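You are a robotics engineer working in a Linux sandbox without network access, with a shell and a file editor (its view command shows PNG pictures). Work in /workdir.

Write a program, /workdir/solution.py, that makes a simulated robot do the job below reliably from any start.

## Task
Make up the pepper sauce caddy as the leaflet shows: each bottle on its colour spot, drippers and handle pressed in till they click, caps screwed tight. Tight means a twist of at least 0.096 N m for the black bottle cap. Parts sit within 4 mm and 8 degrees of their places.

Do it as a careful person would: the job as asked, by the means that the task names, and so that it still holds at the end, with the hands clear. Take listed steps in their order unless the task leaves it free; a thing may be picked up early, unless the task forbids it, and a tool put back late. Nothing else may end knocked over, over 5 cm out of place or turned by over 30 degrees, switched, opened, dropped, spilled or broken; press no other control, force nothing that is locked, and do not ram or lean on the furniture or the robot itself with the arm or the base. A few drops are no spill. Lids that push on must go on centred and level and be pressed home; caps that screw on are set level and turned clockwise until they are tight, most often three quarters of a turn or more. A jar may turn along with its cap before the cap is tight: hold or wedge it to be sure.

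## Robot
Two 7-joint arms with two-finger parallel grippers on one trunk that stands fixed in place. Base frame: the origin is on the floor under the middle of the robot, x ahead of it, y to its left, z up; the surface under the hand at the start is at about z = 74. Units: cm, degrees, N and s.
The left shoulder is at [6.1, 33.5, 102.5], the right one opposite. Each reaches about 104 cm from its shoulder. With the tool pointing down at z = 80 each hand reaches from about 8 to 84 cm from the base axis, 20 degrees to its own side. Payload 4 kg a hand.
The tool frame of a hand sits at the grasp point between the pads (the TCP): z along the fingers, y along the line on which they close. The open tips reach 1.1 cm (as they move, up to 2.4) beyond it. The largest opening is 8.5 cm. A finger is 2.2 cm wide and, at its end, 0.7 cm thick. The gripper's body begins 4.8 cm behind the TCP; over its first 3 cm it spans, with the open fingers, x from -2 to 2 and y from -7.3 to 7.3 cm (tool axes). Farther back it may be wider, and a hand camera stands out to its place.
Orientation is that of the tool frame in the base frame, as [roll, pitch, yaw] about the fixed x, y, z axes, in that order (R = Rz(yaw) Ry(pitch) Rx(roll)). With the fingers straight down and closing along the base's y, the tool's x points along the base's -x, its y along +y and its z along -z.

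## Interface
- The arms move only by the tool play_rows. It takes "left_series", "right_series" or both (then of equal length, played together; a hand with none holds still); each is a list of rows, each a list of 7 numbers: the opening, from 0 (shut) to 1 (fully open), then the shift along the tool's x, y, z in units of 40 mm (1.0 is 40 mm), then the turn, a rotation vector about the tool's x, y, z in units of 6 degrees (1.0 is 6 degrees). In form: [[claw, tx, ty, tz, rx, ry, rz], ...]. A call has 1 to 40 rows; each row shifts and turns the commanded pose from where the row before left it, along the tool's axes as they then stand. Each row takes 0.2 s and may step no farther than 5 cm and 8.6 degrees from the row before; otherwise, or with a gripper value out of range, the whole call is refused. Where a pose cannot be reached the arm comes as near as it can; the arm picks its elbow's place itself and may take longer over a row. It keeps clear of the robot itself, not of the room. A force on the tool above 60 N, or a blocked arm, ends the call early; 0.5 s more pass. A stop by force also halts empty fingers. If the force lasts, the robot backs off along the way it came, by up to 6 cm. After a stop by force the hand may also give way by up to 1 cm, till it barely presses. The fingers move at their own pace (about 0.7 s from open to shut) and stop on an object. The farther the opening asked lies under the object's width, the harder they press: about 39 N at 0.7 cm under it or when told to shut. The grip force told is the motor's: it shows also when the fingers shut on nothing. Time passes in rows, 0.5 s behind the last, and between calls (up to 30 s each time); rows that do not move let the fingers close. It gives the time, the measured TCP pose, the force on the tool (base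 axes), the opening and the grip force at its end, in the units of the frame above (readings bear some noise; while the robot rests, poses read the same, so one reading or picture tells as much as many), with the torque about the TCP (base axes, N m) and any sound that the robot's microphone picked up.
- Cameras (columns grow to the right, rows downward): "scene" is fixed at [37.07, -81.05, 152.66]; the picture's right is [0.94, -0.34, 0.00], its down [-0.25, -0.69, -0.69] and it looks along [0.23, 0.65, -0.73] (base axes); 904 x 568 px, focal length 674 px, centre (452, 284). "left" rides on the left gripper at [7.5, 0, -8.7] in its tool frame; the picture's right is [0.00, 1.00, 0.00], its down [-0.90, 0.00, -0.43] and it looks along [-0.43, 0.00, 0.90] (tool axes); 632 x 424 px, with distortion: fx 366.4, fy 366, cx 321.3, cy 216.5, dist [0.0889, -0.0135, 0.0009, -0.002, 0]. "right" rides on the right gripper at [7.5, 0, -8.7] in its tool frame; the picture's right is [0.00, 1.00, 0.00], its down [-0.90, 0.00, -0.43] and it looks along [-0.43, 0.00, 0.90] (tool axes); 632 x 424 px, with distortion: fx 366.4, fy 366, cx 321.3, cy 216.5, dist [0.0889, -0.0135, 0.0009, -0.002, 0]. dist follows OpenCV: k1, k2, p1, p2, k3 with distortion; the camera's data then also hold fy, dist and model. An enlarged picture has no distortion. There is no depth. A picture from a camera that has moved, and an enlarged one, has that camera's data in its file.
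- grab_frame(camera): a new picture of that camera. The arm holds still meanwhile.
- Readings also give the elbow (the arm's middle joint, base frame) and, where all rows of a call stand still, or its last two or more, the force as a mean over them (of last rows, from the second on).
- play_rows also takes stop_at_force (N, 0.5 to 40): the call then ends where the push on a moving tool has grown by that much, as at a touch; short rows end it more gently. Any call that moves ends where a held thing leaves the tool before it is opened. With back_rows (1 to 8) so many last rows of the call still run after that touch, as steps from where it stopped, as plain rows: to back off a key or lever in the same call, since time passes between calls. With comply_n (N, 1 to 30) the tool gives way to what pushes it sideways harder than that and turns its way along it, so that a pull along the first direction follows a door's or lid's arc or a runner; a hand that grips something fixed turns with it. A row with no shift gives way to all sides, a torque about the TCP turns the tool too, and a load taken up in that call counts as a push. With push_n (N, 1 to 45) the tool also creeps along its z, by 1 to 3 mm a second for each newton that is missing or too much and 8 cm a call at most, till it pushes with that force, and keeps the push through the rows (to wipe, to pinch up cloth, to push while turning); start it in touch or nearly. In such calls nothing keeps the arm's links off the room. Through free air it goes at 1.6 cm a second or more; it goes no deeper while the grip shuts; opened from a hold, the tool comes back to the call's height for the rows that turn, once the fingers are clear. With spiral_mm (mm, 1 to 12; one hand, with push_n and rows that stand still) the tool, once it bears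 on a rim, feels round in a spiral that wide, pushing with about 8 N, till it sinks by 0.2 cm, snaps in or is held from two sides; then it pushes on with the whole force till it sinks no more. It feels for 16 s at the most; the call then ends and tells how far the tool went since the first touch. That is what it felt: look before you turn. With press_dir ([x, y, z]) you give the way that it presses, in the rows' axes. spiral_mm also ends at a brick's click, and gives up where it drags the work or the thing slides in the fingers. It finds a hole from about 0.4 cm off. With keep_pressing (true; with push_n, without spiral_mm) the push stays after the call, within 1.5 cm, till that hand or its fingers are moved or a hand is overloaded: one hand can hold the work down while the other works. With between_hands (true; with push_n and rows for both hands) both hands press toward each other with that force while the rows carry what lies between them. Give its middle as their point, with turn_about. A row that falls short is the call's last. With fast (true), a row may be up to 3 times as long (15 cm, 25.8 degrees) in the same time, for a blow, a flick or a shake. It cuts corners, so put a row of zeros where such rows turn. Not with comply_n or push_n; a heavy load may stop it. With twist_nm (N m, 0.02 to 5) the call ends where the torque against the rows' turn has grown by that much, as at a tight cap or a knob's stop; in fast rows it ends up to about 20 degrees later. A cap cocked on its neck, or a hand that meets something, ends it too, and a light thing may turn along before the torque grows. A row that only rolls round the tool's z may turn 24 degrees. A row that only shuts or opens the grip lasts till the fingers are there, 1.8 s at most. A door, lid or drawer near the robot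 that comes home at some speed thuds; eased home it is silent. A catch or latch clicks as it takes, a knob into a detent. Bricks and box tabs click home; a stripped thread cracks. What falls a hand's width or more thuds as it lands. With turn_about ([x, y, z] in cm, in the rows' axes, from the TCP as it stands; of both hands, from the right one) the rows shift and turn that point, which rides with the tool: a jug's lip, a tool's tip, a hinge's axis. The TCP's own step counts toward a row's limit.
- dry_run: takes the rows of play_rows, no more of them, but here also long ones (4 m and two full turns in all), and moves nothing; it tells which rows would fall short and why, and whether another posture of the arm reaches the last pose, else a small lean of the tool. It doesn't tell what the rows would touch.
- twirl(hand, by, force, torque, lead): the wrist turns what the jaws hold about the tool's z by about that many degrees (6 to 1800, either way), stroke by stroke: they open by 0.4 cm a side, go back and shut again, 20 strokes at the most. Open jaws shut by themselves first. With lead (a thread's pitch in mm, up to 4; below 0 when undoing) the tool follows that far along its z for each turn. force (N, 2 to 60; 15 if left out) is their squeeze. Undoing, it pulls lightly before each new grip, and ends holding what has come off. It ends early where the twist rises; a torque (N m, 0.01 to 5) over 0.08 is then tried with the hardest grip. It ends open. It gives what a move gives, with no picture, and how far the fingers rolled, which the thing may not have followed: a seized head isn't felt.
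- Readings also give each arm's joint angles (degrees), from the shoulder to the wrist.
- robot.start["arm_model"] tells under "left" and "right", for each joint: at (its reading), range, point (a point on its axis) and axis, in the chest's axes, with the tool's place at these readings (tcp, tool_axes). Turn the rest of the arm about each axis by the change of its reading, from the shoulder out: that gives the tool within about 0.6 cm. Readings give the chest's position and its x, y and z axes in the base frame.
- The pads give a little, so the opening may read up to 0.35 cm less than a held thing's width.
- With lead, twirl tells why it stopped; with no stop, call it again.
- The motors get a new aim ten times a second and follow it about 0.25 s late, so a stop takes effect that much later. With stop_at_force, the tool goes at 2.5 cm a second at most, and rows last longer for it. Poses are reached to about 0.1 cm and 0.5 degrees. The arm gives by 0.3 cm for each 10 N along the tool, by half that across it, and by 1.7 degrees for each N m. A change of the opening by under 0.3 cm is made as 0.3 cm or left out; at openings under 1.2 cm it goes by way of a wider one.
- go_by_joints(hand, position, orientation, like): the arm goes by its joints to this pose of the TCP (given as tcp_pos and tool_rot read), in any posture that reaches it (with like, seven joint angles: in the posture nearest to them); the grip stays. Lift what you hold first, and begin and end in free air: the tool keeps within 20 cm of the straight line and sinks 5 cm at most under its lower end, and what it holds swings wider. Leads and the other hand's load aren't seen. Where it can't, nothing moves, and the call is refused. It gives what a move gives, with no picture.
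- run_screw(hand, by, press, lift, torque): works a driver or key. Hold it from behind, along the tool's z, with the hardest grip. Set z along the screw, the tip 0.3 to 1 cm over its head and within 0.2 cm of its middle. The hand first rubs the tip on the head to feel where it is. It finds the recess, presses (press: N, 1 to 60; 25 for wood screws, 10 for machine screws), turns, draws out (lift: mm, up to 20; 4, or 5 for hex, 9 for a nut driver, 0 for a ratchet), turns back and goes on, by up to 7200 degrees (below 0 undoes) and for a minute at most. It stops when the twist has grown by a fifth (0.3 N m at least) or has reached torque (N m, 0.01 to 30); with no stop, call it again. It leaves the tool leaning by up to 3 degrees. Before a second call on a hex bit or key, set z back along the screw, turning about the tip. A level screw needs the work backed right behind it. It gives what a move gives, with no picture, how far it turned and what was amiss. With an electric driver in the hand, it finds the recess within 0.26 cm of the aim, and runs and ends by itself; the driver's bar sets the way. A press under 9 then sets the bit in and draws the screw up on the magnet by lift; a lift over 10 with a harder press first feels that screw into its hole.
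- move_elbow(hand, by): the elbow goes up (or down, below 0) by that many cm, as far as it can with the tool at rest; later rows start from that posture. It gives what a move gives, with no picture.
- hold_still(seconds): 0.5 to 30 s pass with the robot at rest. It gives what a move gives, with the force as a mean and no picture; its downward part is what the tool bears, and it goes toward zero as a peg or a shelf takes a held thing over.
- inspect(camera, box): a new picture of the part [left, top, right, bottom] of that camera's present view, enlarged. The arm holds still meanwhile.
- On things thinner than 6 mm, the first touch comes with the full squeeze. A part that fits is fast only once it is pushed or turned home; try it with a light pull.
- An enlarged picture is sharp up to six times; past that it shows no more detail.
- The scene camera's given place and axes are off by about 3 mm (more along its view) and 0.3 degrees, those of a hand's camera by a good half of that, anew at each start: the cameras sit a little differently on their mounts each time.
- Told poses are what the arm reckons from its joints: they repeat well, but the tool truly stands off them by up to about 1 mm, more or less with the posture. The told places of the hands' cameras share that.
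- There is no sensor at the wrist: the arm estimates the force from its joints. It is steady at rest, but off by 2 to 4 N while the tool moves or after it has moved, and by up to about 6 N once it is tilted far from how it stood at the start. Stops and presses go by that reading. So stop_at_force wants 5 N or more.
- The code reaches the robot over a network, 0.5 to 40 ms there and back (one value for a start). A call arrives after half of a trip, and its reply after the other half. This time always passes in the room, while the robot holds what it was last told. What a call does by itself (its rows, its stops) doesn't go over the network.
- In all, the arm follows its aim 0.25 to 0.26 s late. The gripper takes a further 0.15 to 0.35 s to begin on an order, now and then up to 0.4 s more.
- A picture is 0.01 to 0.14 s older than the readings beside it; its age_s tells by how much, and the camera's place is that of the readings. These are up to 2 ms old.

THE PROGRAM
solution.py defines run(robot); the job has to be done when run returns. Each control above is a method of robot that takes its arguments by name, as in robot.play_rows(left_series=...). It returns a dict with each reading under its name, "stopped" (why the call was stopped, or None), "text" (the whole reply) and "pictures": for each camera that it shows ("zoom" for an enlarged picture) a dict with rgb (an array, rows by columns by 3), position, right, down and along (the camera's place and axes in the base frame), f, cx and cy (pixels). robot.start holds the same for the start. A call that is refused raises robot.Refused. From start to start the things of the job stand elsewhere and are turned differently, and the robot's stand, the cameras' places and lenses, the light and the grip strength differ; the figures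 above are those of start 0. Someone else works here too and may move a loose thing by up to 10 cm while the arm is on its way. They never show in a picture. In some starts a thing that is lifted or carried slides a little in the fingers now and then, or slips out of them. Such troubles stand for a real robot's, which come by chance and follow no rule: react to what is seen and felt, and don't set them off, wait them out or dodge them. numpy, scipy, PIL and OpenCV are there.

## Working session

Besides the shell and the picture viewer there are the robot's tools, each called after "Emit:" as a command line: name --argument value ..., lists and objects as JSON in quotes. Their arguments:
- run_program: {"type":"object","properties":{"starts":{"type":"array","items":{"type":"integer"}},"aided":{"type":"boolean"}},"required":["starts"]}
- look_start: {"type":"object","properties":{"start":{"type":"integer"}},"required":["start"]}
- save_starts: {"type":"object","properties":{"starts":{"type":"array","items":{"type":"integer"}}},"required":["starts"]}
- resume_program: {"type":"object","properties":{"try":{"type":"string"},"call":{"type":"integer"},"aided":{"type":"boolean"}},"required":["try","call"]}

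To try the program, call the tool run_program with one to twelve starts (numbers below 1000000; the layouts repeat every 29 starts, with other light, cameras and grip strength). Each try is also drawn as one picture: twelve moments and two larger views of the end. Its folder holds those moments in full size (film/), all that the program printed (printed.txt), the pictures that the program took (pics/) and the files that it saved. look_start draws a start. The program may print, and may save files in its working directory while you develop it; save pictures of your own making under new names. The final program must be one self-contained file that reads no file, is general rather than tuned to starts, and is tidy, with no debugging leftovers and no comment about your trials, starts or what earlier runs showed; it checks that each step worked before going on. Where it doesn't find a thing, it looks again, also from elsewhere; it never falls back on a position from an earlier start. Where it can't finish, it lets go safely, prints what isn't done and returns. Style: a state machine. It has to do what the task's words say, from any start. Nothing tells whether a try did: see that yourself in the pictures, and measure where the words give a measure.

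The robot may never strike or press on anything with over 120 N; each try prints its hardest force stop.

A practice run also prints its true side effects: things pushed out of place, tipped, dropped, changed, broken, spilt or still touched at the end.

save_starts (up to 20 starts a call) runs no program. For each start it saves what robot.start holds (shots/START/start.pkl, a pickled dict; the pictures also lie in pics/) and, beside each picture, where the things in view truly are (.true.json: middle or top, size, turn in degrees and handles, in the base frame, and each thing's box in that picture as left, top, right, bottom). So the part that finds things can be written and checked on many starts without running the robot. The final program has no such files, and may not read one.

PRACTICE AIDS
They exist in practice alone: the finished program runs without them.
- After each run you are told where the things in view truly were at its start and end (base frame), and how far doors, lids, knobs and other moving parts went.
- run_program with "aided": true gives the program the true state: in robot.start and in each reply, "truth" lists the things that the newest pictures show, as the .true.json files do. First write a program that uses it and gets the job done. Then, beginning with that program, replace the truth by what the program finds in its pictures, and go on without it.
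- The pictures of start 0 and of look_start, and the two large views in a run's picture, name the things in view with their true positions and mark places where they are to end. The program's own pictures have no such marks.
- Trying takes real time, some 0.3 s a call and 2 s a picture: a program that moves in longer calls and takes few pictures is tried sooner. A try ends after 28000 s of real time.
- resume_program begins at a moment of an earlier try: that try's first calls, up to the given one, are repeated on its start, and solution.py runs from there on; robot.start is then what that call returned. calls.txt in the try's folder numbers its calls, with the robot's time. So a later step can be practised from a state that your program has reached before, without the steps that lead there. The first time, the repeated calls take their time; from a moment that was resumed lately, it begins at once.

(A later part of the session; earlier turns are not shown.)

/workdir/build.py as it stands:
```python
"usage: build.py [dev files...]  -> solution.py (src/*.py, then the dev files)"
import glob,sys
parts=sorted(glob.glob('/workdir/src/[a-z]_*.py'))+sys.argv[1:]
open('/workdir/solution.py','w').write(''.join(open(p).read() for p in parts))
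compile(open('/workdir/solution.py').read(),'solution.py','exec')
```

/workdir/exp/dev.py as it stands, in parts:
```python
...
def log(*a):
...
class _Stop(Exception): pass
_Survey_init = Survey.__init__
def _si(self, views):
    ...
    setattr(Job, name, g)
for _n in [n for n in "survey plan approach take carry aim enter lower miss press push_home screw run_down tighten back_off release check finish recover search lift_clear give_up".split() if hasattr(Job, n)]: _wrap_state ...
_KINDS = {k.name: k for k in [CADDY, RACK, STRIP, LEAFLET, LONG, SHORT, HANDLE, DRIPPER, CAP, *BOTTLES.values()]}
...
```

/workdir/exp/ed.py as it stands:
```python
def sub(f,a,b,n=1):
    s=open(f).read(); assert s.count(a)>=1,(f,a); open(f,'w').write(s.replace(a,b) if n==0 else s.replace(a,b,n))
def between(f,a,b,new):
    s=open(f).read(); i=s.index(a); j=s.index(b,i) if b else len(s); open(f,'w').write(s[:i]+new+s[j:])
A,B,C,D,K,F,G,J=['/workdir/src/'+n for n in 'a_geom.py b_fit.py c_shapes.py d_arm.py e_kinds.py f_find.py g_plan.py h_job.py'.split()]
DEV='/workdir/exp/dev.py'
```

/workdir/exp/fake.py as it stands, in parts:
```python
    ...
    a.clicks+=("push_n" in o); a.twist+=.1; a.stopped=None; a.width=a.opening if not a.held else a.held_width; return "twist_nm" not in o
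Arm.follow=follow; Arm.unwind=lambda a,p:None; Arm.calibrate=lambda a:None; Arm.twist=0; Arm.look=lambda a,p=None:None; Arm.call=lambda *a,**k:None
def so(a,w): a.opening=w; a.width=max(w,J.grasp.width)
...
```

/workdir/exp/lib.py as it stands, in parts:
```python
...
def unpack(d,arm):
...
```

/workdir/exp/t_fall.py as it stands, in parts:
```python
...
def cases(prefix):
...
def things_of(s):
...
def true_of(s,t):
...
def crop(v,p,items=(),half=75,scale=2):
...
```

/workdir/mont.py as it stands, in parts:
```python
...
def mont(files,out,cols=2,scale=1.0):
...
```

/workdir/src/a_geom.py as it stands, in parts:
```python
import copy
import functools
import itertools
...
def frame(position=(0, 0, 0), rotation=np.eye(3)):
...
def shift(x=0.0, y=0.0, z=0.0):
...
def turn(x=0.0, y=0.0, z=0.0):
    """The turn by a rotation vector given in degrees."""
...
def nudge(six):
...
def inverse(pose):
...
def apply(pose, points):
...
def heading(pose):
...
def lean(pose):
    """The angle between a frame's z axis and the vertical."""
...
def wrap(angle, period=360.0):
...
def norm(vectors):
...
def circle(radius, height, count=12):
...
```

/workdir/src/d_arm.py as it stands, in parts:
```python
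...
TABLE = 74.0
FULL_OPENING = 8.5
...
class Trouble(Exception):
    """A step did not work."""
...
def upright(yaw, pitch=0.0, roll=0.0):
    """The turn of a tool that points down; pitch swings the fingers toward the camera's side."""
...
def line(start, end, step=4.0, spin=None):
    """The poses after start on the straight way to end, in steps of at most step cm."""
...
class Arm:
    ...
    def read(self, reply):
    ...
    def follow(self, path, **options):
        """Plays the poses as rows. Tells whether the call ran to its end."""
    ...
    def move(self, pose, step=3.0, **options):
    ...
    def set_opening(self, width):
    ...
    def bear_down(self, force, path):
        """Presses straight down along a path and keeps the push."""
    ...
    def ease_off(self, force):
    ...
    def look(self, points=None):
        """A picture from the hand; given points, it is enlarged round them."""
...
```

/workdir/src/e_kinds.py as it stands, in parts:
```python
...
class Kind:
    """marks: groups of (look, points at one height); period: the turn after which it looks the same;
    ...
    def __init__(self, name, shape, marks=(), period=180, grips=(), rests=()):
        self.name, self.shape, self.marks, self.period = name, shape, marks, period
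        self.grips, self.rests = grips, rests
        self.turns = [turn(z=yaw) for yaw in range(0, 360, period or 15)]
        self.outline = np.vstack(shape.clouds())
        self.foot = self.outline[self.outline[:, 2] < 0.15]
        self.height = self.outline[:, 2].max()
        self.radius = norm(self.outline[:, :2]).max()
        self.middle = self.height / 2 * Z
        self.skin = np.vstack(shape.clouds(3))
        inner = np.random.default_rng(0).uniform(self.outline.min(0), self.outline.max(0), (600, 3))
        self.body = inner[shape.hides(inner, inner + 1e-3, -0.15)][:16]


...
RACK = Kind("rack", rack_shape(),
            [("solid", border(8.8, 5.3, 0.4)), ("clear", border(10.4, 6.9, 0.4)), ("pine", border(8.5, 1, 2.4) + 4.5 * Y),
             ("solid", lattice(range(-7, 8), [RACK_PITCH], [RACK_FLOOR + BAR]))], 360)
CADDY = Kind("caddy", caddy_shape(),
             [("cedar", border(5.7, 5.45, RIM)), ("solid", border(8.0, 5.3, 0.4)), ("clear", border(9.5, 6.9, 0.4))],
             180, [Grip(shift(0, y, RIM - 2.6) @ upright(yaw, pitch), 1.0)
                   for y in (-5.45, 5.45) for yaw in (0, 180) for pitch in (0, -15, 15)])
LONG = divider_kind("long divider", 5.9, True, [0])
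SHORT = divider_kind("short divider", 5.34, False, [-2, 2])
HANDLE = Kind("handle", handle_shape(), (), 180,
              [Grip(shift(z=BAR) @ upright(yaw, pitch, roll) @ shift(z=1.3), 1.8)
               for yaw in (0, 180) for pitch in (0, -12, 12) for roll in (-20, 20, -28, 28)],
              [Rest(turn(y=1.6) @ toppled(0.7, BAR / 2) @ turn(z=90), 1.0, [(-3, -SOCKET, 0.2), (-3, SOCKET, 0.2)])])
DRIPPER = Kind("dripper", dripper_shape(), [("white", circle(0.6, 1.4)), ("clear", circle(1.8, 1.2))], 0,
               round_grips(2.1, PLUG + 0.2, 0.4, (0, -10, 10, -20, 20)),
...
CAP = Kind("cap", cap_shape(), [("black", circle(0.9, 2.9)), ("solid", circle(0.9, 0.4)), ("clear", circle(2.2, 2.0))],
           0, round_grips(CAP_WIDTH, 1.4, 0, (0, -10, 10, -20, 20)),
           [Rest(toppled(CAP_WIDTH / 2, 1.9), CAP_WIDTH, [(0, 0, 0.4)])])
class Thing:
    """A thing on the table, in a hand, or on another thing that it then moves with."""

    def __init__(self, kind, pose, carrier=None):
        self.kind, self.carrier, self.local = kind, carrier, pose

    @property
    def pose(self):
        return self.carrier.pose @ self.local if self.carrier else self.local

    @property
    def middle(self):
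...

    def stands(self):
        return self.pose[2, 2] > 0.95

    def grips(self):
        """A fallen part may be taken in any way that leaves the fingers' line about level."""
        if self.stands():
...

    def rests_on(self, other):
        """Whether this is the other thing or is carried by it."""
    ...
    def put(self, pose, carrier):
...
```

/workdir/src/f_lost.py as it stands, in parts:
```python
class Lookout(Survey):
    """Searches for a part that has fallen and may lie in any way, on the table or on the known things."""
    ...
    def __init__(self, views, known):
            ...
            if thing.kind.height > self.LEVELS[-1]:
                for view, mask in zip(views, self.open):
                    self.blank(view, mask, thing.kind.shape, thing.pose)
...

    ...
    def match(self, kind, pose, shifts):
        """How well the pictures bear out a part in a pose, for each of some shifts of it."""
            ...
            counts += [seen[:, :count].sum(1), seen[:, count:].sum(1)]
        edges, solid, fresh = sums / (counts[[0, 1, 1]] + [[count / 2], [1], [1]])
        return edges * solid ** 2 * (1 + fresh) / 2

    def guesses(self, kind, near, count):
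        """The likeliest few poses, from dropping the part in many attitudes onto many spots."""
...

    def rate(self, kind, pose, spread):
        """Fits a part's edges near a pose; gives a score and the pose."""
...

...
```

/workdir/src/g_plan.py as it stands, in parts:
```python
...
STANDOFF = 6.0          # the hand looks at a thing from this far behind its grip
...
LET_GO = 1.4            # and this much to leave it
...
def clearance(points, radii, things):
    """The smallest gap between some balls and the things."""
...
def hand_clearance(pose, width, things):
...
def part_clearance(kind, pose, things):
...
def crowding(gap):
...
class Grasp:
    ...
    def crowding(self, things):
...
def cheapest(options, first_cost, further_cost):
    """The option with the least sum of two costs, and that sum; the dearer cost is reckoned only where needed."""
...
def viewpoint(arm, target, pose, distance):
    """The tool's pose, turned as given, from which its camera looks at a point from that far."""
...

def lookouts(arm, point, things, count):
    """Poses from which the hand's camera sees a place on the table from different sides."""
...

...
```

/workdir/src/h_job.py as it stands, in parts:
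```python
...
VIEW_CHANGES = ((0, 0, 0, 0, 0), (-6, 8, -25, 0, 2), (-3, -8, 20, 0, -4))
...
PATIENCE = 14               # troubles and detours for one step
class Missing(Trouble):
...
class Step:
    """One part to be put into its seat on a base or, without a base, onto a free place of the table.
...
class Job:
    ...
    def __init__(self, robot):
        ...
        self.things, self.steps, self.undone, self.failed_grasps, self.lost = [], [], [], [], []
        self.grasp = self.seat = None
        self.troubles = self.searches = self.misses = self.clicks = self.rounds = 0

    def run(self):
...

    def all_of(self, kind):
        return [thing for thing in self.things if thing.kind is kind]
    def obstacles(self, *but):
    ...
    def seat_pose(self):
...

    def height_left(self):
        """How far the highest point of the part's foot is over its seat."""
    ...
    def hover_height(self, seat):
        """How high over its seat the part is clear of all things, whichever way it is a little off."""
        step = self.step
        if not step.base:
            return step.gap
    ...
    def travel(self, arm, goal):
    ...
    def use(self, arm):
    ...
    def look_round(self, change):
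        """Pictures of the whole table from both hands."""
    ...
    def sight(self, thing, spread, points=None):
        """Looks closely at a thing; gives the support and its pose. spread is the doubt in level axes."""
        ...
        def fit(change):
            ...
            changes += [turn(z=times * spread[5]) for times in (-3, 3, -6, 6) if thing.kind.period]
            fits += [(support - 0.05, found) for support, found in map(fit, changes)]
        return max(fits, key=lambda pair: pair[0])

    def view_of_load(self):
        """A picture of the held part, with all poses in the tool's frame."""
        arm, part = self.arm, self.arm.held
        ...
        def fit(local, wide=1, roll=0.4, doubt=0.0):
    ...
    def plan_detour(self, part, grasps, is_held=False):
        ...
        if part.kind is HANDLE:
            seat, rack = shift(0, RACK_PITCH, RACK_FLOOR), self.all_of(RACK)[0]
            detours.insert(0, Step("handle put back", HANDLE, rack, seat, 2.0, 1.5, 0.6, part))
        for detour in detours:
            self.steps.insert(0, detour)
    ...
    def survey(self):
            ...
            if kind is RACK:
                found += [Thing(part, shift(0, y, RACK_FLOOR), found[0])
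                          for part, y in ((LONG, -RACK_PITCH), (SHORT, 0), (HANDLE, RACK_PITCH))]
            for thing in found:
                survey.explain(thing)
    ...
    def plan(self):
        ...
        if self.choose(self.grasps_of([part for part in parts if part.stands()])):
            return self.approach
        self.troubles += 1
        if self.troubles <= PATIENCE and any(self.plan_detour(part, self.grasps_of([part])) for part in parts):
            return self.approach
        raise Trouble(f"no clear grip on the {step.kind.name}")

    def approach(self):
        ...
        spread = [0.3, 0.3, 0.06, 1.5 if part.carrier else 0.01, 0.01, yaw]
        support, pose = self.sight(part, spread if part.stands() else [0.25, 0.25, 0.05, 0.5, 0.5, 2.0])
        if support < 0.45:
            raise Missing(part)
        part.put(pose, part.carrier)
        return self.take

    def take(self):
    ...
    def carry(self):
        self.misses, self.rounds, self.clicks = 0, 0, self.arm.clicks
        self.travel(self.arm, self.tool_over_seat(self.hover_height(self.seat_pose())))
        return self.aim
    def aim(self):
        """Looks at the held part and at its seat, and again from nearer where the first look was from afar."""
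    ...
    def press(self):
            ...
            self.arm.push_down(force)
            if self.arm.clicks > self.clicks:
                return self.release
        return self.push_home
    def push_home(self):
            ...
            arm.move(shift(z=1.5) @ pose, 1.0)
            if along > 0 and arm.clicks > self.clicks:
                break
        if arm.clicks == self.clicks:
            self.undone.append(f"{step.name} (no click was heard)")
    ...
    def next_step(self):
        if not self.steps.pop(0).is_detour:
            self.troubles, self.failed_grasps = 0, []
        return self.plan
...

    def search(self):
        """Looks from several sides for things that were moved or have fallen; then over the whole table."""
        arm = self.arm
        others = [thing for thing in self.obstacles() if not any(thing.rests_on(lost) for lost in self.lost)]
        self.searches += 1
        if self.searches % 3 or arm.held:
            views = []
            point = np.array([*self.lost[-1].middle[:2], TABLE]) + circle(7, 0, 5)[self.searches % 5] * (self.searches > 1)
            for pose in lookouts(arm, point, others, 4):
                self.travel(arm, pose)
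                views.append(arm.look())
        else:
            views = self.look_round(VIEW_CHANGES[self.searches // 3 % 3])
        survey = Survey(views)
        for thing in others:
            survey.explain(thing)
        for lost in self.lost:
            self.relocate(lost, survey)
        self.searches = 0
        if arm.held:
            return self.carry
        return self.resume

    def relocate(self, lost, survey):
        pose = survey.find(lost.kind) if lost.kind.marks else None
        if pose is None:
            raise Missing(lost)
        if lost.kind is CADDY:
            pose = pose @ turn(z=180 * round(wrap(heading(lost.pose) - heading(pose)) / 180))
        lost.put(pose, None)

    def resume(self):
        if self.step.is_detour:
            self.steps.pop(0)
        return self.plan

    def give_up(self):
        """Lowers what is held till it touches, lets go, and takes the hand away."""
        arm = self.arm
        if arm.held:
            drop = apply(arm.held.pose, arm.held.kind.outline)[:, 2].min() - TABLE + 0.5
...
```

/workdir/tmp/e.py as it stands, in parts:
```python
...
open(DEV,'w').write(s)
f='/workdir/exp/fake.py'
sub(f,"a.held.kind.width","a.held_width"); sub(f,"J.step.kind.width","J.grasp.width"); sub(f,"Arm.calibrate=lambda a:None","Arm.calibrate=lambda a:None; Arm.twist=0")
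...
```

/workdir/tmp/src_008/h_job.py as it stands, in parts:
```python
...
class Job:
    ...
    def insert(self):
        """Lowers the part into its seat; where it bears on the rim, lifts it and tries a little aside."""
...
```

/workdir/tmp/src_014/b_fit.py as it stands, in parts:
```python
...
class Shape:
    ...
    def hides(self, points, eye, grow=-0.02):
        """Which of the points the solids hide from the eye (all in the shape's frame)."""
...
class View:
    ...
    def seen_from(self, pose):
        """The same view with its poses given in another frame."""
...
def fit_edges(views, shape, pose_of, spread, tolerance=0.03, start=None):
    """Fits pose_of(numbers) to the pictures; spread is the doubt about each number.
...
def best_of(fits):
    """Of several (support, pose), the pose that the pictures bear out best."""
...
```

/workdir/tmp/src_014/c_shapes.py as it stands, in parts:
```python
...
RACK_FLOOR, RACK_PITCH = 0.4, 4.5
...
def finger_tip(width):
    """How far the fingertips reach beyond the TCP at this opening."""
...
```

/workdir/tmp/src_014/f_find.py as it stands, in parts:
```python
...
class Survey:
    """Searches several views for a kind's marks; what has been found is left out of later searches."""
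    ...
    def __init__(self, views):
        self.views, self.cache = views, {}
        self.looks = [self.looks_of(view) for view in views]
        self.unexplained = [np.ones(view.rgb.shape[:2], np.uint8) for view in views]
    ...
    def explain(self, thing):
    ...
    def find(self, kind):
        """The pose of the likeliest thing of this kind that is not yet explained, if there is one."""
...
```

```bash
cd /workdir && python3 - <<'E'
exec(open('/workdir/exp/ed.py').read())
L='/workdir/src/f_lost.py'
sub(F,'''        self.views, self.cache = views, {}
''','''        self.views, self.cache = [view.seen_from(np.eye(4)) for view in views], {}
''')
sub(L,'''                for view, mask in zip(views, self.open):''','''                for view, mask in zip(views, self.open):''')
sub(L,"edges, solid, fresh = sums / (counts[[0, 1, 1]] + [[count / 2], [1], [1]])","edges, solid, fresh = sums / (counts[[0, 1, 1]] + [[count], [2], [2]])")
between(L,"    def rate(self, kind, pose, spread):",None,'''    def rate(self, kind, pose, near, spread):
        """Fits a part's edges near a pose, with the doubt in level axes; gives a score and the pose."""
        middle = shift(*apply(pose, kind.middle))

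        def pose_of(n):
            return middle @ nudge(n) @ inverse(middle) @ pose
        numbers, support, _ = fit_edges(self.views, kind.shape, pose_of, spread, 0.06)
        score = support * self.match(kind, pose_of(numbers), np.zeros((1, 3)))[0]
        return score / (1 + (norm(middle[:2, 3] - near[:2]) / 50) ** 2), pose_of(numbers)

    def locate(self, part, likely):
        """The pose of a part, if it is in sight: one of the likely ones, upright on the table, or fallen."""
        kind, near = part.kind, part.middle
        fits = [self.rate(kind, pose, near, [0.3, 0.3, 0.15, 1.5, 1.5, 2]) for pose in likely]
        upright_pose = self.find(kind) if kind.marks else None
        if upright_pose is not None:
            fits.append(self.rate(kind, upright_pose, near, [0.1, 0.1, 0.001, 0.001, 0.001, 2]))
        fallen = [self.rate(kind, pose, near, [0.35, 0.35, 0.25, 6, 6, 5]) for pose in self.guesses(kind, near, 16)]
        flip = shift(*kind.middle) @ turn(x=180) @ shift(*-kind.middle)
        fallen += [self.rate(kind, best_of(fallen) @ turned, near, [0.2, 0.2, 0.15, 4, 4, 3])
                   for turned in (np.eye(4), flip, turn(z=15), turn(z=-15))]
        score, pose = max(fits + [(0.8 * score, pose) for score, pose in fallen], key=lambda fit: fit[0])
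        return pose if score > 0.04 else None
''')
sub(K,'''DRIPPER = Kind(''','''IN_RACK = {kind: shift(0, y, RACK_FLOOR) for kind, y in ((LONG, -RACK_PITCH), (SHORT, 0), (HANDLE, RACK_PITCH))}
DRIPPER = Kind(''')
sub(K,'''    def grips(self):
''','''    def sits_in(self, seat, along, up):
        """Whether it is in a seat, or no farther than given along the seat's x and above it."""
        off = inverse(seat) @ self.pose
        is_square = not self.kind.period or abs(wrap(heading(off), self.kind.period)) < 8
        return is_square and off[2, 2] > 0.99 and (np.abs(off[:3, 3]) < (along, 0.5, up)).all()

    def grips(self):
''')
sub(J,'''                found += [Thing(part, shift(0, y, RACK_FLOOR), found[0])
                          for part, y in ((LONG, -RACK_PITCH), (SHORT, 0), (HANDLE, RACK_PITCH))]
''','''                found += [Thing(part, home, found[0]) for part, home in IN_RACK.items()]
''')
sub(J,'''            seat, rack = shift(0, RACK_PITCH, RACK_FLOOR), self.all_of(RACK)[0]
            detours.insert(0, Step("handle put back", HANDLE, rack, seat, 2.0, 1.5, 0.6, part))
''','''            detours.insert(0, Step("handle put back", HANDLE, self.rack, IN_RACK[HANDLE], 2.0, 1.5, 0.6, part))
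''')
sub(J,'''    def all_of(self, kind):''','''    @property
    def rack(self):
        return self.all_of(RACK)[0]

    def all_of(self, kind):''')
sub(J,'''            return self.approach
        raise Trouble(f"no clear grip on the {step.kind.name}")
''','''            return self.approach
        if self.troubles <= PATIENCE and apply(step.part.pose, step.kind.outline)[:, 2].max() < TABLE + 7:
            return self.drag
        raise Trouble(f"no clear grip on the {step.kind.name}")
''')
sub(J,'''        support, pose = self.sight(part, spread if part.stands() else [0.25, 0.25, 0.05, 0.5, 0.5, 2.0])
        if support < 0.45:
''','''        support, pose = self.sight(part, spread if part.stands() else [0.25, 0.25, 0.06, 1.0, 1.0, 2.0])
        if support < (0.45 if part.stands() else 0.35):
''')
between(J,"    def search(self):","    def give_up(self):",'''    def search(self):
        """Looks from several sides for things that were moved or have fallen; then over the whole table."""
        arm, views = self.arm, []
        self.searches += 1
        if not arm.held:
            arm.opening = FULL_OPENING
        if self.searches % 3 or arm.held:
            aside = circle(7, 0, 5)[self.searches % 5] * (self.searches > 1)
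            for pose in lookouts(arm, np.array([*self.lost[-1].middle[:2], TABLE]) + aside, self.obstacles(*self.lost)):
                with contextlib.suppress(Blocked):
                    self.travel(arm, pose)
                    views.append(arm.look())
                if len(views) == 4:
                    break
        if len(views) < 2:
            views += self.look_round(VIEW_CHANGES[self.searches // 3 % 3]) if not arm.held else [arm.look()]
        for first, lost in enumerate(self.lost):
            known = [thing for thing in self.obstacles() if not any(map(thing.rests_on, self.lost[first:]))]
            self.relocate(lost, Lookout(views, known))
        self.searches = 0
        return self.carry if arm.held else self.resume

    def relocate(self, lost, lookout):
        """Notes where a lost thing is now, and whether that is its place in the rack or the step's seat."""
        kind, step = lost.kind, self.step
        homes = [(self.rack, self.rack.pose @ IN_RACK[kind], 3.0, 0.5)] if kind in IN_RACK else []
        if lost is step.part and step.base and not step.is_detour and self.has_aimed:
            homes.append((step.base, self.seat_pose(), 0.5, step.slack + 0.2))
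        pose = lookout.locate(lost, [home[1] for home in homes]) if kind.rests else lookout.find(kind)
        if pose is None:
            raise Missing(lost)
        if kind is CADDY:
            pose = pose @ turn(z=180 * round(wrap(heading(lost.pose) - heading(pose)) / 180))
        lost.put(pose, None)
        homes.append((None, shift(*pose[:2, 3], TABLE) @ turn(z=heading(pose)), 0.5, 0.3))
        for base, seat, along, up in homes:
            if lost.sits_in(seat, along, up):
                lost.put(pose if base is self.rack else seat, base)
                break

    def resume(self):
        """Goes on with the step; a part that is in its seat already is only fastened."""
        arm, step = self.arm, self.step
        if step.is_detour:
            self.steps.pop(0)
        if step.is_detour or not step.base or step.part.carrier is not step.base:
            return self.plan
        if step.kind not in (DRIPPER, CAP, HANDLE) or step.kind is not CAP and self.has_clicked():
            return self.next_step
        self.use(self.grasp.arm)
        arm, grip = self.arm, step.part.pose @ self.grasp.grip
        arm.opening = self.grasp.width + LET_GO
        self.travel(arm, grip @ shift(z=-STANDOFF))
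        arm.move(shift(z=1.0) @ grip, 0.5, stop_at_force=12)
        return self.screw if step.kind is CAP else self.push_home

    def drag(self):
        """Presses shut fingers on a part that cannot be gripped where it lies, and draws it into the open."""
        part = self.step.part
        arm, pose, way = plan_drag(part, self.arms, self.obstacles(part))
        self.use(arm)
        arm.set_opening(0)
        self.travel(arm, shift(z=1.5) @ pose)
        arm.follow(line(arm.aim, shift(z=-2.5) @ pose, 0.2), stop_at_force=6)
        arm.bear_down(8, [arm.aim] * 3 + line(arm.aim, shift(*way) @ arm.aim, 0.3))
        arm.ease_off(8)
        arm.move(shift(z=4.0) @ arm.aim, 1.5)
        part.put(shift(*way) @ part.pose, None)
        self.lost = [part]
        return self.search

''')
sub(A,"import copy\n","import contextlib\nimport copy\n")
# clicks are counted from the moment a part is carried to its seat
sub(J,'''        self.grasp = self.seat = None
''','''        self.grasp = self.seat = None
        self.has_aimed = False
''')
sub(J,'''        self.misses, self.rounds, self.clicks = 0, 0, self.arm.clicks
''','''        self.misses, self.rounds, self.clicks, self.has_aimed = 0, 0, self.grasp.arm.clicks, True
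''')
sub(J,'''        step = self.step
        parts = [t for t in self.all_of(step.kind)''','''        step, self.has_aimed = self.step, False
        parts = [t for t in self.all_of(step.kind)''')
sub(J,'''    def height_left(self):''','''    def has_clicked(self):
        return self.grasp.arm.clicks > self.clicks

    def height_left(self):''')
sub(J,"            if self.arm.clicks > self.clicks:\n","            if self.has_clicked():\n")
sub(J,"            if along > 0 and arm.clicks > self.clicks:","            if along > 0 and self.has_clicked():")
sub(J,"        if arm.clicks == self.clicks:","        if not self.has_clicked():")
# lookouts
between(G,"def lookouts(arm, point, things, count):",None,'''def lookouts(arm, point, things):
    """Poses from which the hand's camera sees a place on the table, over the fingers and from different sides."""
    def cost(pose):
        room = hand_clearance(pose, arm.opening, things)
        if arm.held:
            room = min(room, part_clearance(arm.held.kind, pose @ arm.held.local, things))
        eye = (pose @ arm.camera)[:3, 3]
        hidden = [t.kind.shape.hides(apply(inverse(t.pose), point + circle(3, 0.5)), apply(inverse(t.pose), eye))
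                  for t in things]
        return arm.strain(pose) + crowding(room - 2) + 4 * np.any(hidden, 0).mean()

    turns = [turn(z=yaw) @ frame(rotation=arm.aim[:3, :3]) if arm.held else upright(yaw, pitch)
             for yaw in range(0, 360, 20) for pitch in ((0,) if arm.held else (0, 15, 30))]
    poses = [viewpoint(arm, point + 5 * (pose @ arm.camera)[:3, 1], pose, distance)
             for pose in turns for distance in (36, 44)]
    costs, sights = np.array([cost(p) for p in poses]), np.array([(p @ arm.camera)[:3, 2] for p in poses])
    for _ in range(8):
        best = costs.argmin()
        if costs[best] < np.inf:
            yield poses[best]
        costs += 6 * np.exp(-(norm(sights - sights[best]) / 0.4) ** 2)


def plan_drag(part, arms, things):
    """The arm, the pose of its shut fingers on top of a part, and the shift that brings the part into the open."""
    kind, skin = part.kind, apply(part.pose, part.kind.skin)
    body, none = apply(part.pose, kind.body), np.zeros(len(skin))

    def merit(way):
        gaps = [clearance(skin + share * way + 0.2 * Z, none, things) for share in np.linspace(0, 1, 9)]
        room = clearance((skin + way) * [1, 1, 0] + (TABLE + 0.2) * Z, none, things)
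        far = min(norm((part.middle + way - arm.shoulder)[:2]) for arm in arms)
        return min(room, 4) - 10 * max(0, min(gaps[0], 0.3) - min(gaps) - 0.2) - norm(way) / 8 - abs(far - 52) / 8

    way = max((way for length in (4, 7, 10) for way in circle(length, 0, 16)), key=merit)

    def strain(option):
        arm, pose = option
        return (max(arm.strain(pose), arm.strain(shift(*way) @ pose)) + (lean(pose) / 21) ** 2
                + norm(apply(pose, finger_tip(1.1) * Z)[:2] - body.mean(0)[:2]))

    def crowded(option):
        return crowding(min(hand_clearance(shift(*by) @ option[1], 1.1, things) for by in (0 * Z, way / 2, way, 4 * Z)))

    best, _ = cheapest([(arm, shift(*point[:2], skin[:, 2].max()) @ upright(yaw, pitch) @ shift(z=-finger_tip(1.1)))
                        for arm in arms for point in body for yaw in range(0, 360, 30) for pitch in (0, -20, 20)],
                       strain, crowded)
    if best is None:
        raise Trouble(f"the {kind.name} lies out of reach")
    return (*best, way)
''')
sub(DEV,'lift_clear give_up"','lift_clear give_up drag resume"')
sub(DEV,'''_Survey_init = Survey.__init__''','''_locate = Lookout.locate
def locate(self, part, likely):
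    rates = []; r0 = self.rate
    def rate(*a):
        r = r0(*a); rates.append(r); return r
    self.rate = rate; p = _locate(self, part, likely)
    log("    locate", " ".join(f"{s:.2f}" for s, _ in rates)); return p
Lookout.locate = locate
_Survey_init = Survey.__init__''')
E
cat > exp/t_fall2.py <<'E'
exec(open('/workdir/exp/t_fall.py').read())
import time
ims=[]
for r,i,s in cases(sys.argv[1]):
    ts=things_of(s); t=ts[s['lost'][-1]]; tr=true_of(s,t)
    t0=time.time(); views=[unpack(*v) for v in s['views']]
    L=Lookout(views,[x for x in ts if not x.rests_on(t) and x.carrier is not None or x.carrier is None and x is not t])
    rates=[]; r0=L.rate
    def rate(*a):
        x=r0(*a); rates.append(x); return x
    L.rate=rate
    rack=[x for x in ts if x.kind is RACK][0]
    p=L.locate(t,[rack.pose@IN_RACK[t.kind]] if t.kind in IN_RACK else [])
    err=lambda p:norm(apply(p,t.kind.middle)-tr['centre'])
    print(r[4:],t.kind.name,f"{time.time()-t0:.0f}s tilt {tr['tilt']} ->",'none' if p is None else f"{err(p):.2f} t{np.degrees(np.arccos(p[2,2])):.0f} up{p[2,:3]}",f"first {rates[0][0]:.2f}({err(rates[0][1]):.1f}) last",' '.join(f'{x[0]:.3f}' for x in rates[-4:]),'best wrong',f"{max([x[0] for x in rates if err(x[1])>1],default=0):.2f}")
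    if p is not None and tr['tilt']>10: ims+=[crop(unpack(*v),tr['centre'],[(t.kind.shape,p)]) for v in s['views'][1:3]]
mont(ims,'/workdir/tmp/a.png',5,.9)
E
python3 exp/t_fall2.py 014
```

```text
start29 long divider 13s tilt 0 -> none first 0.03(0.3) last 0.033 0.031 0.017 0.015 best wrong 0.03
start29 brown bottle 13s tilt 90 -> 0.22 t89 up[ 0.71 -0.7   0.02] first 0.04(3.1) last 0.159 0.023 0.130 0.132 best wrong 0.09
start30 short divider 12s tilt 114 -> 0.12 t114 up[ 0.   -0.91 -0.41] first 0.03(9.2) last 0.257 0.203 0.257 0.257 best wrong 0.04
start30 brown bottle 13s tilt 90 -> 0.16 t91 up[ 1.    0.   -0.02] first 0.15(0.2) last 0.146 0.035 0.117 0.143 best wrong 0.07
start31 long divider 13s tilt 114 -> 0.06 t114 up[-0.   -0.91 -0.41] first 0.01(3.1) last 0.223 0.157 0.223 0.223 best wrong 0.06
start31 brown bottle 13s tilt 0 -> 0.09 t0 up[ 0. -0.  1.] first 0.24(0.1) last 0.253 0.080 0.164 0.260 best wrong 0.00
start32 short divider 12s tilt 0 -> 3.27 t16 up[ 0.   -0.28  0.96] first 0.05(0.3) last 0.055 0.064 0.029 0.023 best wrong 0.06
start32 brown bottle 19s tilt 0 -> 0.24 t0 up[-0.  0.  1.] first 0.16(0.2) last 0.173 0.040 0.160 0.163 best wrong 0.00
start33 long divider 13s tilt 0 -> none first 0.04(0.2) last 0.034 0.025 0.012 0.017 best wrong 0.03
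start33 brown bottle 13s tilt 90 -> 0.19 t91 up[ 1.   -0.   -0.01] first 0.10(0.2) last 0.125 0.033 0.104 0.081 best wrong 0.08
start34 long divider 13s tilt 121 -> 0.21 t121 up[-0.02 -0.85 -0.52] first 0.03(2.3) last 0.177 0.130 0.177 0.135 best wrong 0.07
start34 brown bottle 16s tilt 0 -> 0.09 t0 up[-0. -0.  1.] first 0.18(0.1) last 0.199 0.086 0.126 0.167 best wrong 0.00
start35 long divider 13s tilt 0 -> none first 0.03(0.2) last 0.036 0.038 0.016 0.020 best wrong 0.04
start35 brown bottle 13s tilt 90 -> 0.20 t90 up[ 0.7  -0.71  0.  ] first 0.19(0.2) last 0.191 0.025 0.120 0.113 best wrong 0.15
start36 long divider 12s tilt 123 -> 0.16 t123 up[ 0.    0.84 -0.54] first 0.03(2.3) last 0.225 0.152 0.142 0.225 best wrong 0.03
start36 brown bottle 13s tilt 0 -> 0.19 t0 up[-0.  0.  1.] first 0.17(0.2) last 0.197 0.082 0.183 0.142 best wrong 0.00
start38 long divider 12s tilt 0 -> 0.34 t0 up[0.01 0.   1.  ] first 0.05(0.3) last 0.050 0.048 0.018 0.023 best wrong 0.04
start38 brown bottle 12s tilt 90 -> 0.18 t90 up[ 1.   -0.01 -0.01] first 0.06(4.2) last 0.180 0.061 0.184 0.151 best wrong 0.13
start39 short divider 11s tilt 90 -> 0.28 t92 up[-0.01 -1.   -0.03] first 0.03(4.9) last 0.090 0.089 0.091 0.090 best wrong 0.06
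start39 brown bottle 14s tilt 0 -> 0.11 t0 up[-0. -0.  1.] first 0.22(0.1) last 0.246 0.099 0.109 0.150 best wrong 0.00
```

View /workdir/tmp/a.png

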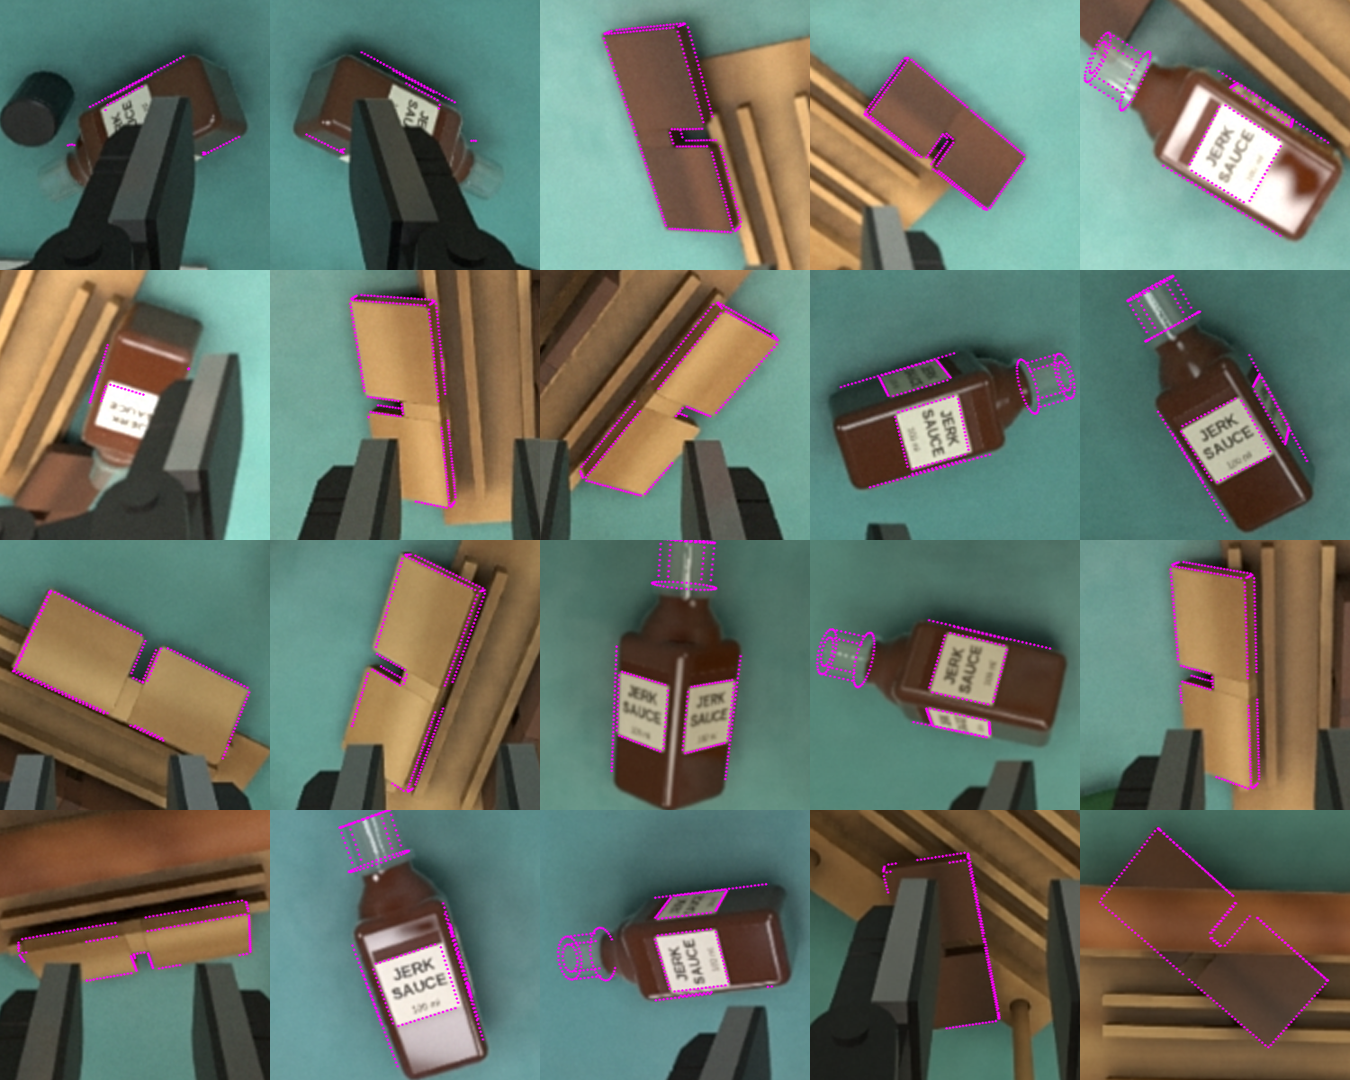

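```bash
cd /workdir && python3 - <<'E'
exec(open('/workdir/exp/t_fall.py').read())
for r,i,s in cases('014'):
    ts=things_of(s); t=ts[s['lost'][-1]]; tr=true_of(s,t)
    views=[unpack(*v) for v in s['views']]
    rack=[x for x in ts if x.kind is RACK][0]
    out=[]
    for u in ([t] if t.kind in IN_RACK else [])+[x for x in ts if x.kind is HANDLE and t.kind in IN_RACK]:
        L=Survey(views)
        for x in ts:
            if x is not t and x is not u: L.explain(x)
        pose=rack.pose@IN_RACK[u.kind]
        n,sup,_=fit_edges(L.views,u.kind.shape,lambda n:pose@nudge(n),[.4,.15,.1,1.5,.5,1],.06)
        out.append(f'{u.kind.name} {sup:.2f} {n}')
    if out: print(r,tr['tilt'],out)
E
```

```text
014_start29 0 ['long divider 0.61 [ 0.08 -0.02  0.31 -0.53 -0.56  0.05]', 'handle 0.59 [0.06 0.27 0.18 1.1  0.4  0.18]']
014_start30 114 ['short divider 0.46 [ 0.43  0.05 -0.21 -2.31 -0.28  0.07]', 'handle 0.70 [-0.05  0.17 -0.09  0.08  0.14  0.42]']
014_start31 114 ['long divider 0.40 [ 0.19  0.06 -0.02 -0.23  0.14  0.26]', 'handle 0.72 [-0.09 -0.04  0.1   0.08  0.2   0.18]']
014_start32 0 ['short divider 0.56 [-0.25  0.18 -0.25  0.02 -0.11  0.18]', 'handle 0.61 [ 0.23  0.23 -0.14  0.41 -0.1  -0.15]']
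014_start33 0 ['long divider 0.63 [-0.05  0.09  0.12  2.86  0.53 -0.25]', 'handle 0.64 [-0.01 -0.07 -0.12 -0.26  0.06  0.02]']
014_start34 121 ['long divider 0.39 [-0.26  0.23  0.05  4.08 -0.23 -0.52]', 'handle 0.65 [ 0.05  0.34 -0.1   0.13 -0.17 -0.56]']
014_start35 0 ['long divider 0.62 [-0.01 -0.    0.12  0.71 -0.17 -0.6 ]', 'handle 0.56 [-0.01 -0.07  0.05  0.19 -0.31  0.25]']
014_start36 123 ['long divider 0.45 [-0.14 -0.01 -0.07 -1.1   0.25 -0.16]', 'handle 0.62 [-0.   -0.04  0.12  0.15  0.04  0.07]']
014_start38 0 ['long divider 0.60 [ 0.3   0.01 -0.05  0.11 -0.19 -0.07]', 'handle 0.54 [ 0.01 -0.   -0.03 -0.48 -0.01  1.31]']
014_start39 90 ['short divider 0.37 [-0.33 -0.23  0.14 -0.99  0.08 -0.17]', 'handle 0.69 [-0.04  0.21 -0.03 -0.23 -0.31 -0.3 ]']
```

```bash
cd /workdir && python3 - <<'E'
exec(open('/workdir/exp/ed.py').read())
L='/workdir/src/f_lost.py'
between(L,"    def rate(self, kind, pose, near, spread):",None,'''    def rate(self, kind, pose, near, spread, is_likely=False):
        """Fits a part's edges near a pose, with the doubt in level axes; gives a score and the pose.

        In a slot or seat most of its edges fall on known ones, so there the support alone may speak for it."""
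        middle = shift(*apply(pose, kind.middle))

        def pose_of(n):
            return middle @ nudge(n) @ inverse(middle) @ pose
        numbers, support, _ = fit_edges(self.views, kind.shape, pose_of, spread, 0.06)
        score = max(support * self.match(kind, pose_of(numbers), np.zeros((1, 3)))[0], is_likely * 0.6 * (support - 0.42))
        return score / (1 + (norm(middle[:2, 3] - near[:2]) / 50) ** 2), pose_of(numbers)

    def locate(self, part, likely):
        """The pose of a part, if it is in sight: one of the likely ones, upright on the table, or fallen."""
        kind, near = part.kind, part.middle
        fits = [self.rate(kind, pose, near, [0.3, 0.3, 0.15, 1.5, 1.5, 2], True) for pose in likely]
        standing = self.find(kind) if kind.marks else None
        if standing is not None:
            fits.append(self.rate(kind, standing, near, [0.1, 0.1, 0.001, 0.001, 0.001, 2]))
        fallen = [self.rate(kind, pose, near, [0.35, 0.35, 0.25, 6, 6, 5]) for pose in self.guesses(kind, near, 16)]
        fallen += [self.rate(kind, best_of(fallen) @ change, near, [0.2, 0.2, 0.15, 4, 4, 3])
                   for change in (np.eye(4), kind.flip, turn(z=15), turn(z=-15))]
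        score, pose = max(fits + [(0.8 * score, pose) for score, pose in fallen], key=lambda fit: fit[0])
        return pose if score > 0.04 else None
''')
sub(K,'''        self.skin = ''','''        self.flip = shift(z=self.height) @ turn(x=180)
        self.skin = ''')
sub(J,'''            fits += [(support - 0.05, found) for support, found in map(fit, changes)]
        return max(fits, key=lambda pair: pair[0])
''','''            fits += [(support - 0.05, found) for support, found in map(fit, changes)]
        if thing.kind in (LONG, SHORT) and thing.carrier is None:
            fits.append(fit(inverse(axes) @ best_of(fits) @ thing.kind.flip @ inverse(pose) @ axes))
        return max(fits, key=lambda pair: pair[0])
''')
sub(J,'''        part.put(pose, part.carrier)
        return self.take
''','''        is_flipped = pose[:3, 2] @ part.pose[:3, 2] < 0
        part.put(pose, part.carrier)
        return self.resume if is_flipped else self.take
''')
sub(J,'''        self.searches = 0
        return self.carry if''','''        return self.carry if''')
sub(J,"            self.troubles, self.failed_grasps = 0, []","            self.troubles, self.searches, self.failed_grasps = 0, 0, []")
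sub(J,'''        if self.searches % 3 or arm.held:
            aside = circle(7, 0, 5)[self.searches % 5] * (self.searches > 1)
''','''        if self.searches % 4 or arm.held:
            aside = circle(5, 0, 5)[2 * self.searches % 5] * (self.searches > 1)
''')
sub(J,"VIEW_CHANGES[self.searches // 3 % 3]","VIEW_CHANGES[self.searches // 4 % 3]")
E
python3 exp/t_fall2.py 014 | grep divider | cut -c1-110; python3 exp/fake.py 0 3 2>&1 | tail -5
```

```text
start29 long divider 13s tilt 0 -> 0.33 t1 up[ 0.02 -0.01  1.  ] first 0.12(0.3) last 0.033 0.031 0.017 0.015 
start30 short divider 12s tilt 114 -> 0.12 t114 up[ 0.   -0.91 -0.41] first 0.04(9.2) last 0.257 0.203 0.257 0
start31 long divider 14s tilt 114 -> 0.06 t114 up[-0.   -0.91 -0.41] first 0.01(3.1) last 0.223 0.157 0.223 0.
start32 short divider 12s tilt 0 -> 0.30 t0 up[0.   0.01 1.  ] first 0.08(0.3) last 0.055 0.064 0.029 0.023 be
start33 long divider 15s tilt 0 -> 0.16 t3 up[-0.02  0.05  1.  ] first 0.13(0.2) last 0.034 0.025 0.012 0.017 
start34 long divider 17s tilt 121 -> 0.21 t121 up[-0.02 -0.85 -0.52] first 0.03(2.3) last 0.177 0.130 0.177 0.
start35 long divider 15s tilt 0 -> 0.18 t1 up[0.   0.01 1.  ] first 0.12(0.2) last 0.036 0.038 0.016 0.020 bes
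start36 long divider 13s tilt 123 -> 0.16 t123 up[ 0.    0.84 -0.54] first 0.03(2.3) last 0.225 0.152 0.142 0.
start38 long divider 13s tilt 0 -> 0.34 t0 up[0.01 0.   1.  ] first 0.11(0.3) last 0.050 0.048 0.018 0.023 bes
start39 short divider 13s tilt 90 -> 0.28 t92 up[-0.01 -1.   -0.03] first 0.03(4.9) last 0.090 0.089 0.091 0.0
           ~~~~~~~~~~~~~~^^^^^^
  File "/workdir/src/d_arm.py", line 142, in can_follow
    short = re.search(r"fall short: row ([\d, ]+)", self.call("dry_run", **{self.side + "_series": rows})["text"])
                                                    ~~~~~~~~~~~~~~~~~~~~~~~~~~~~~~~~~~~~~~~~~~~~~~~~~~~~~^^^^^^^^
TypeError: 'NoneType' object is not subscriptable
```

```bash
cd /workdir && python3 - <<'E'
exec(open('/workdir/exp/ed.py').read())
sub(J,"                lost.put(pose if base is self.rack else seat, base)\n","                lost.put(seat @ shift((inverse(seat) @ pose)[0, 3] if base is self.rack else 0), base)\n")
sub('/workdir/exp/fake.py',"Arm.follow=follow;","Arm.can_follow=lambda a,p:True; Arm.follow=follow;")
E
python3 exp/fake.py 0 3 2>&1 | tail -5; python3 build.py exp/dev.py
```

```text
0 cad:l0/0.0/0.0->[ 42. -10.] lon:l0/0.6/0.4 sho:l0/0.1/2.2 bro:l12/0.3/0.0 gre:l0/0.0/0.0 yel:l0/0.0/0.0 red:l0/0.0/0.0 dri:r0/0.0/0.6 dri:r0/0.0/0.6 dri:r10/0.2/0.7 dri:r10/0.3/0.7 cap:r0/0.0/0.0 cap:r0/0.2/0.0 cap:r0/0.0/0.0 cap:r0/0.3/0.0 han:l20/1.3/0.0 rows 491s cpu 6
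3 cad:l0/0.0/0.0->[54.  2.] lon:l0/0.0/0.4 sho:l0/0.7/2.2 bro:l12/0.4/0.0 gre:l12/0.3/0.0 yel:l0/0.0/0.0 red:l0/0.0/0.0 dri:l0/0.0/0.6 dri:l10/0.5/0.7 dri:r0/0.0/0.6 dri:r0/0.5/0.6 cap:r0/0.0/0.0 cap:r0/0.2/0.0 cap:r0/0.0/0.0 cap:r0/0.4/0.0 han:l23/1.3/0.0 rows 483s cpu 8
```

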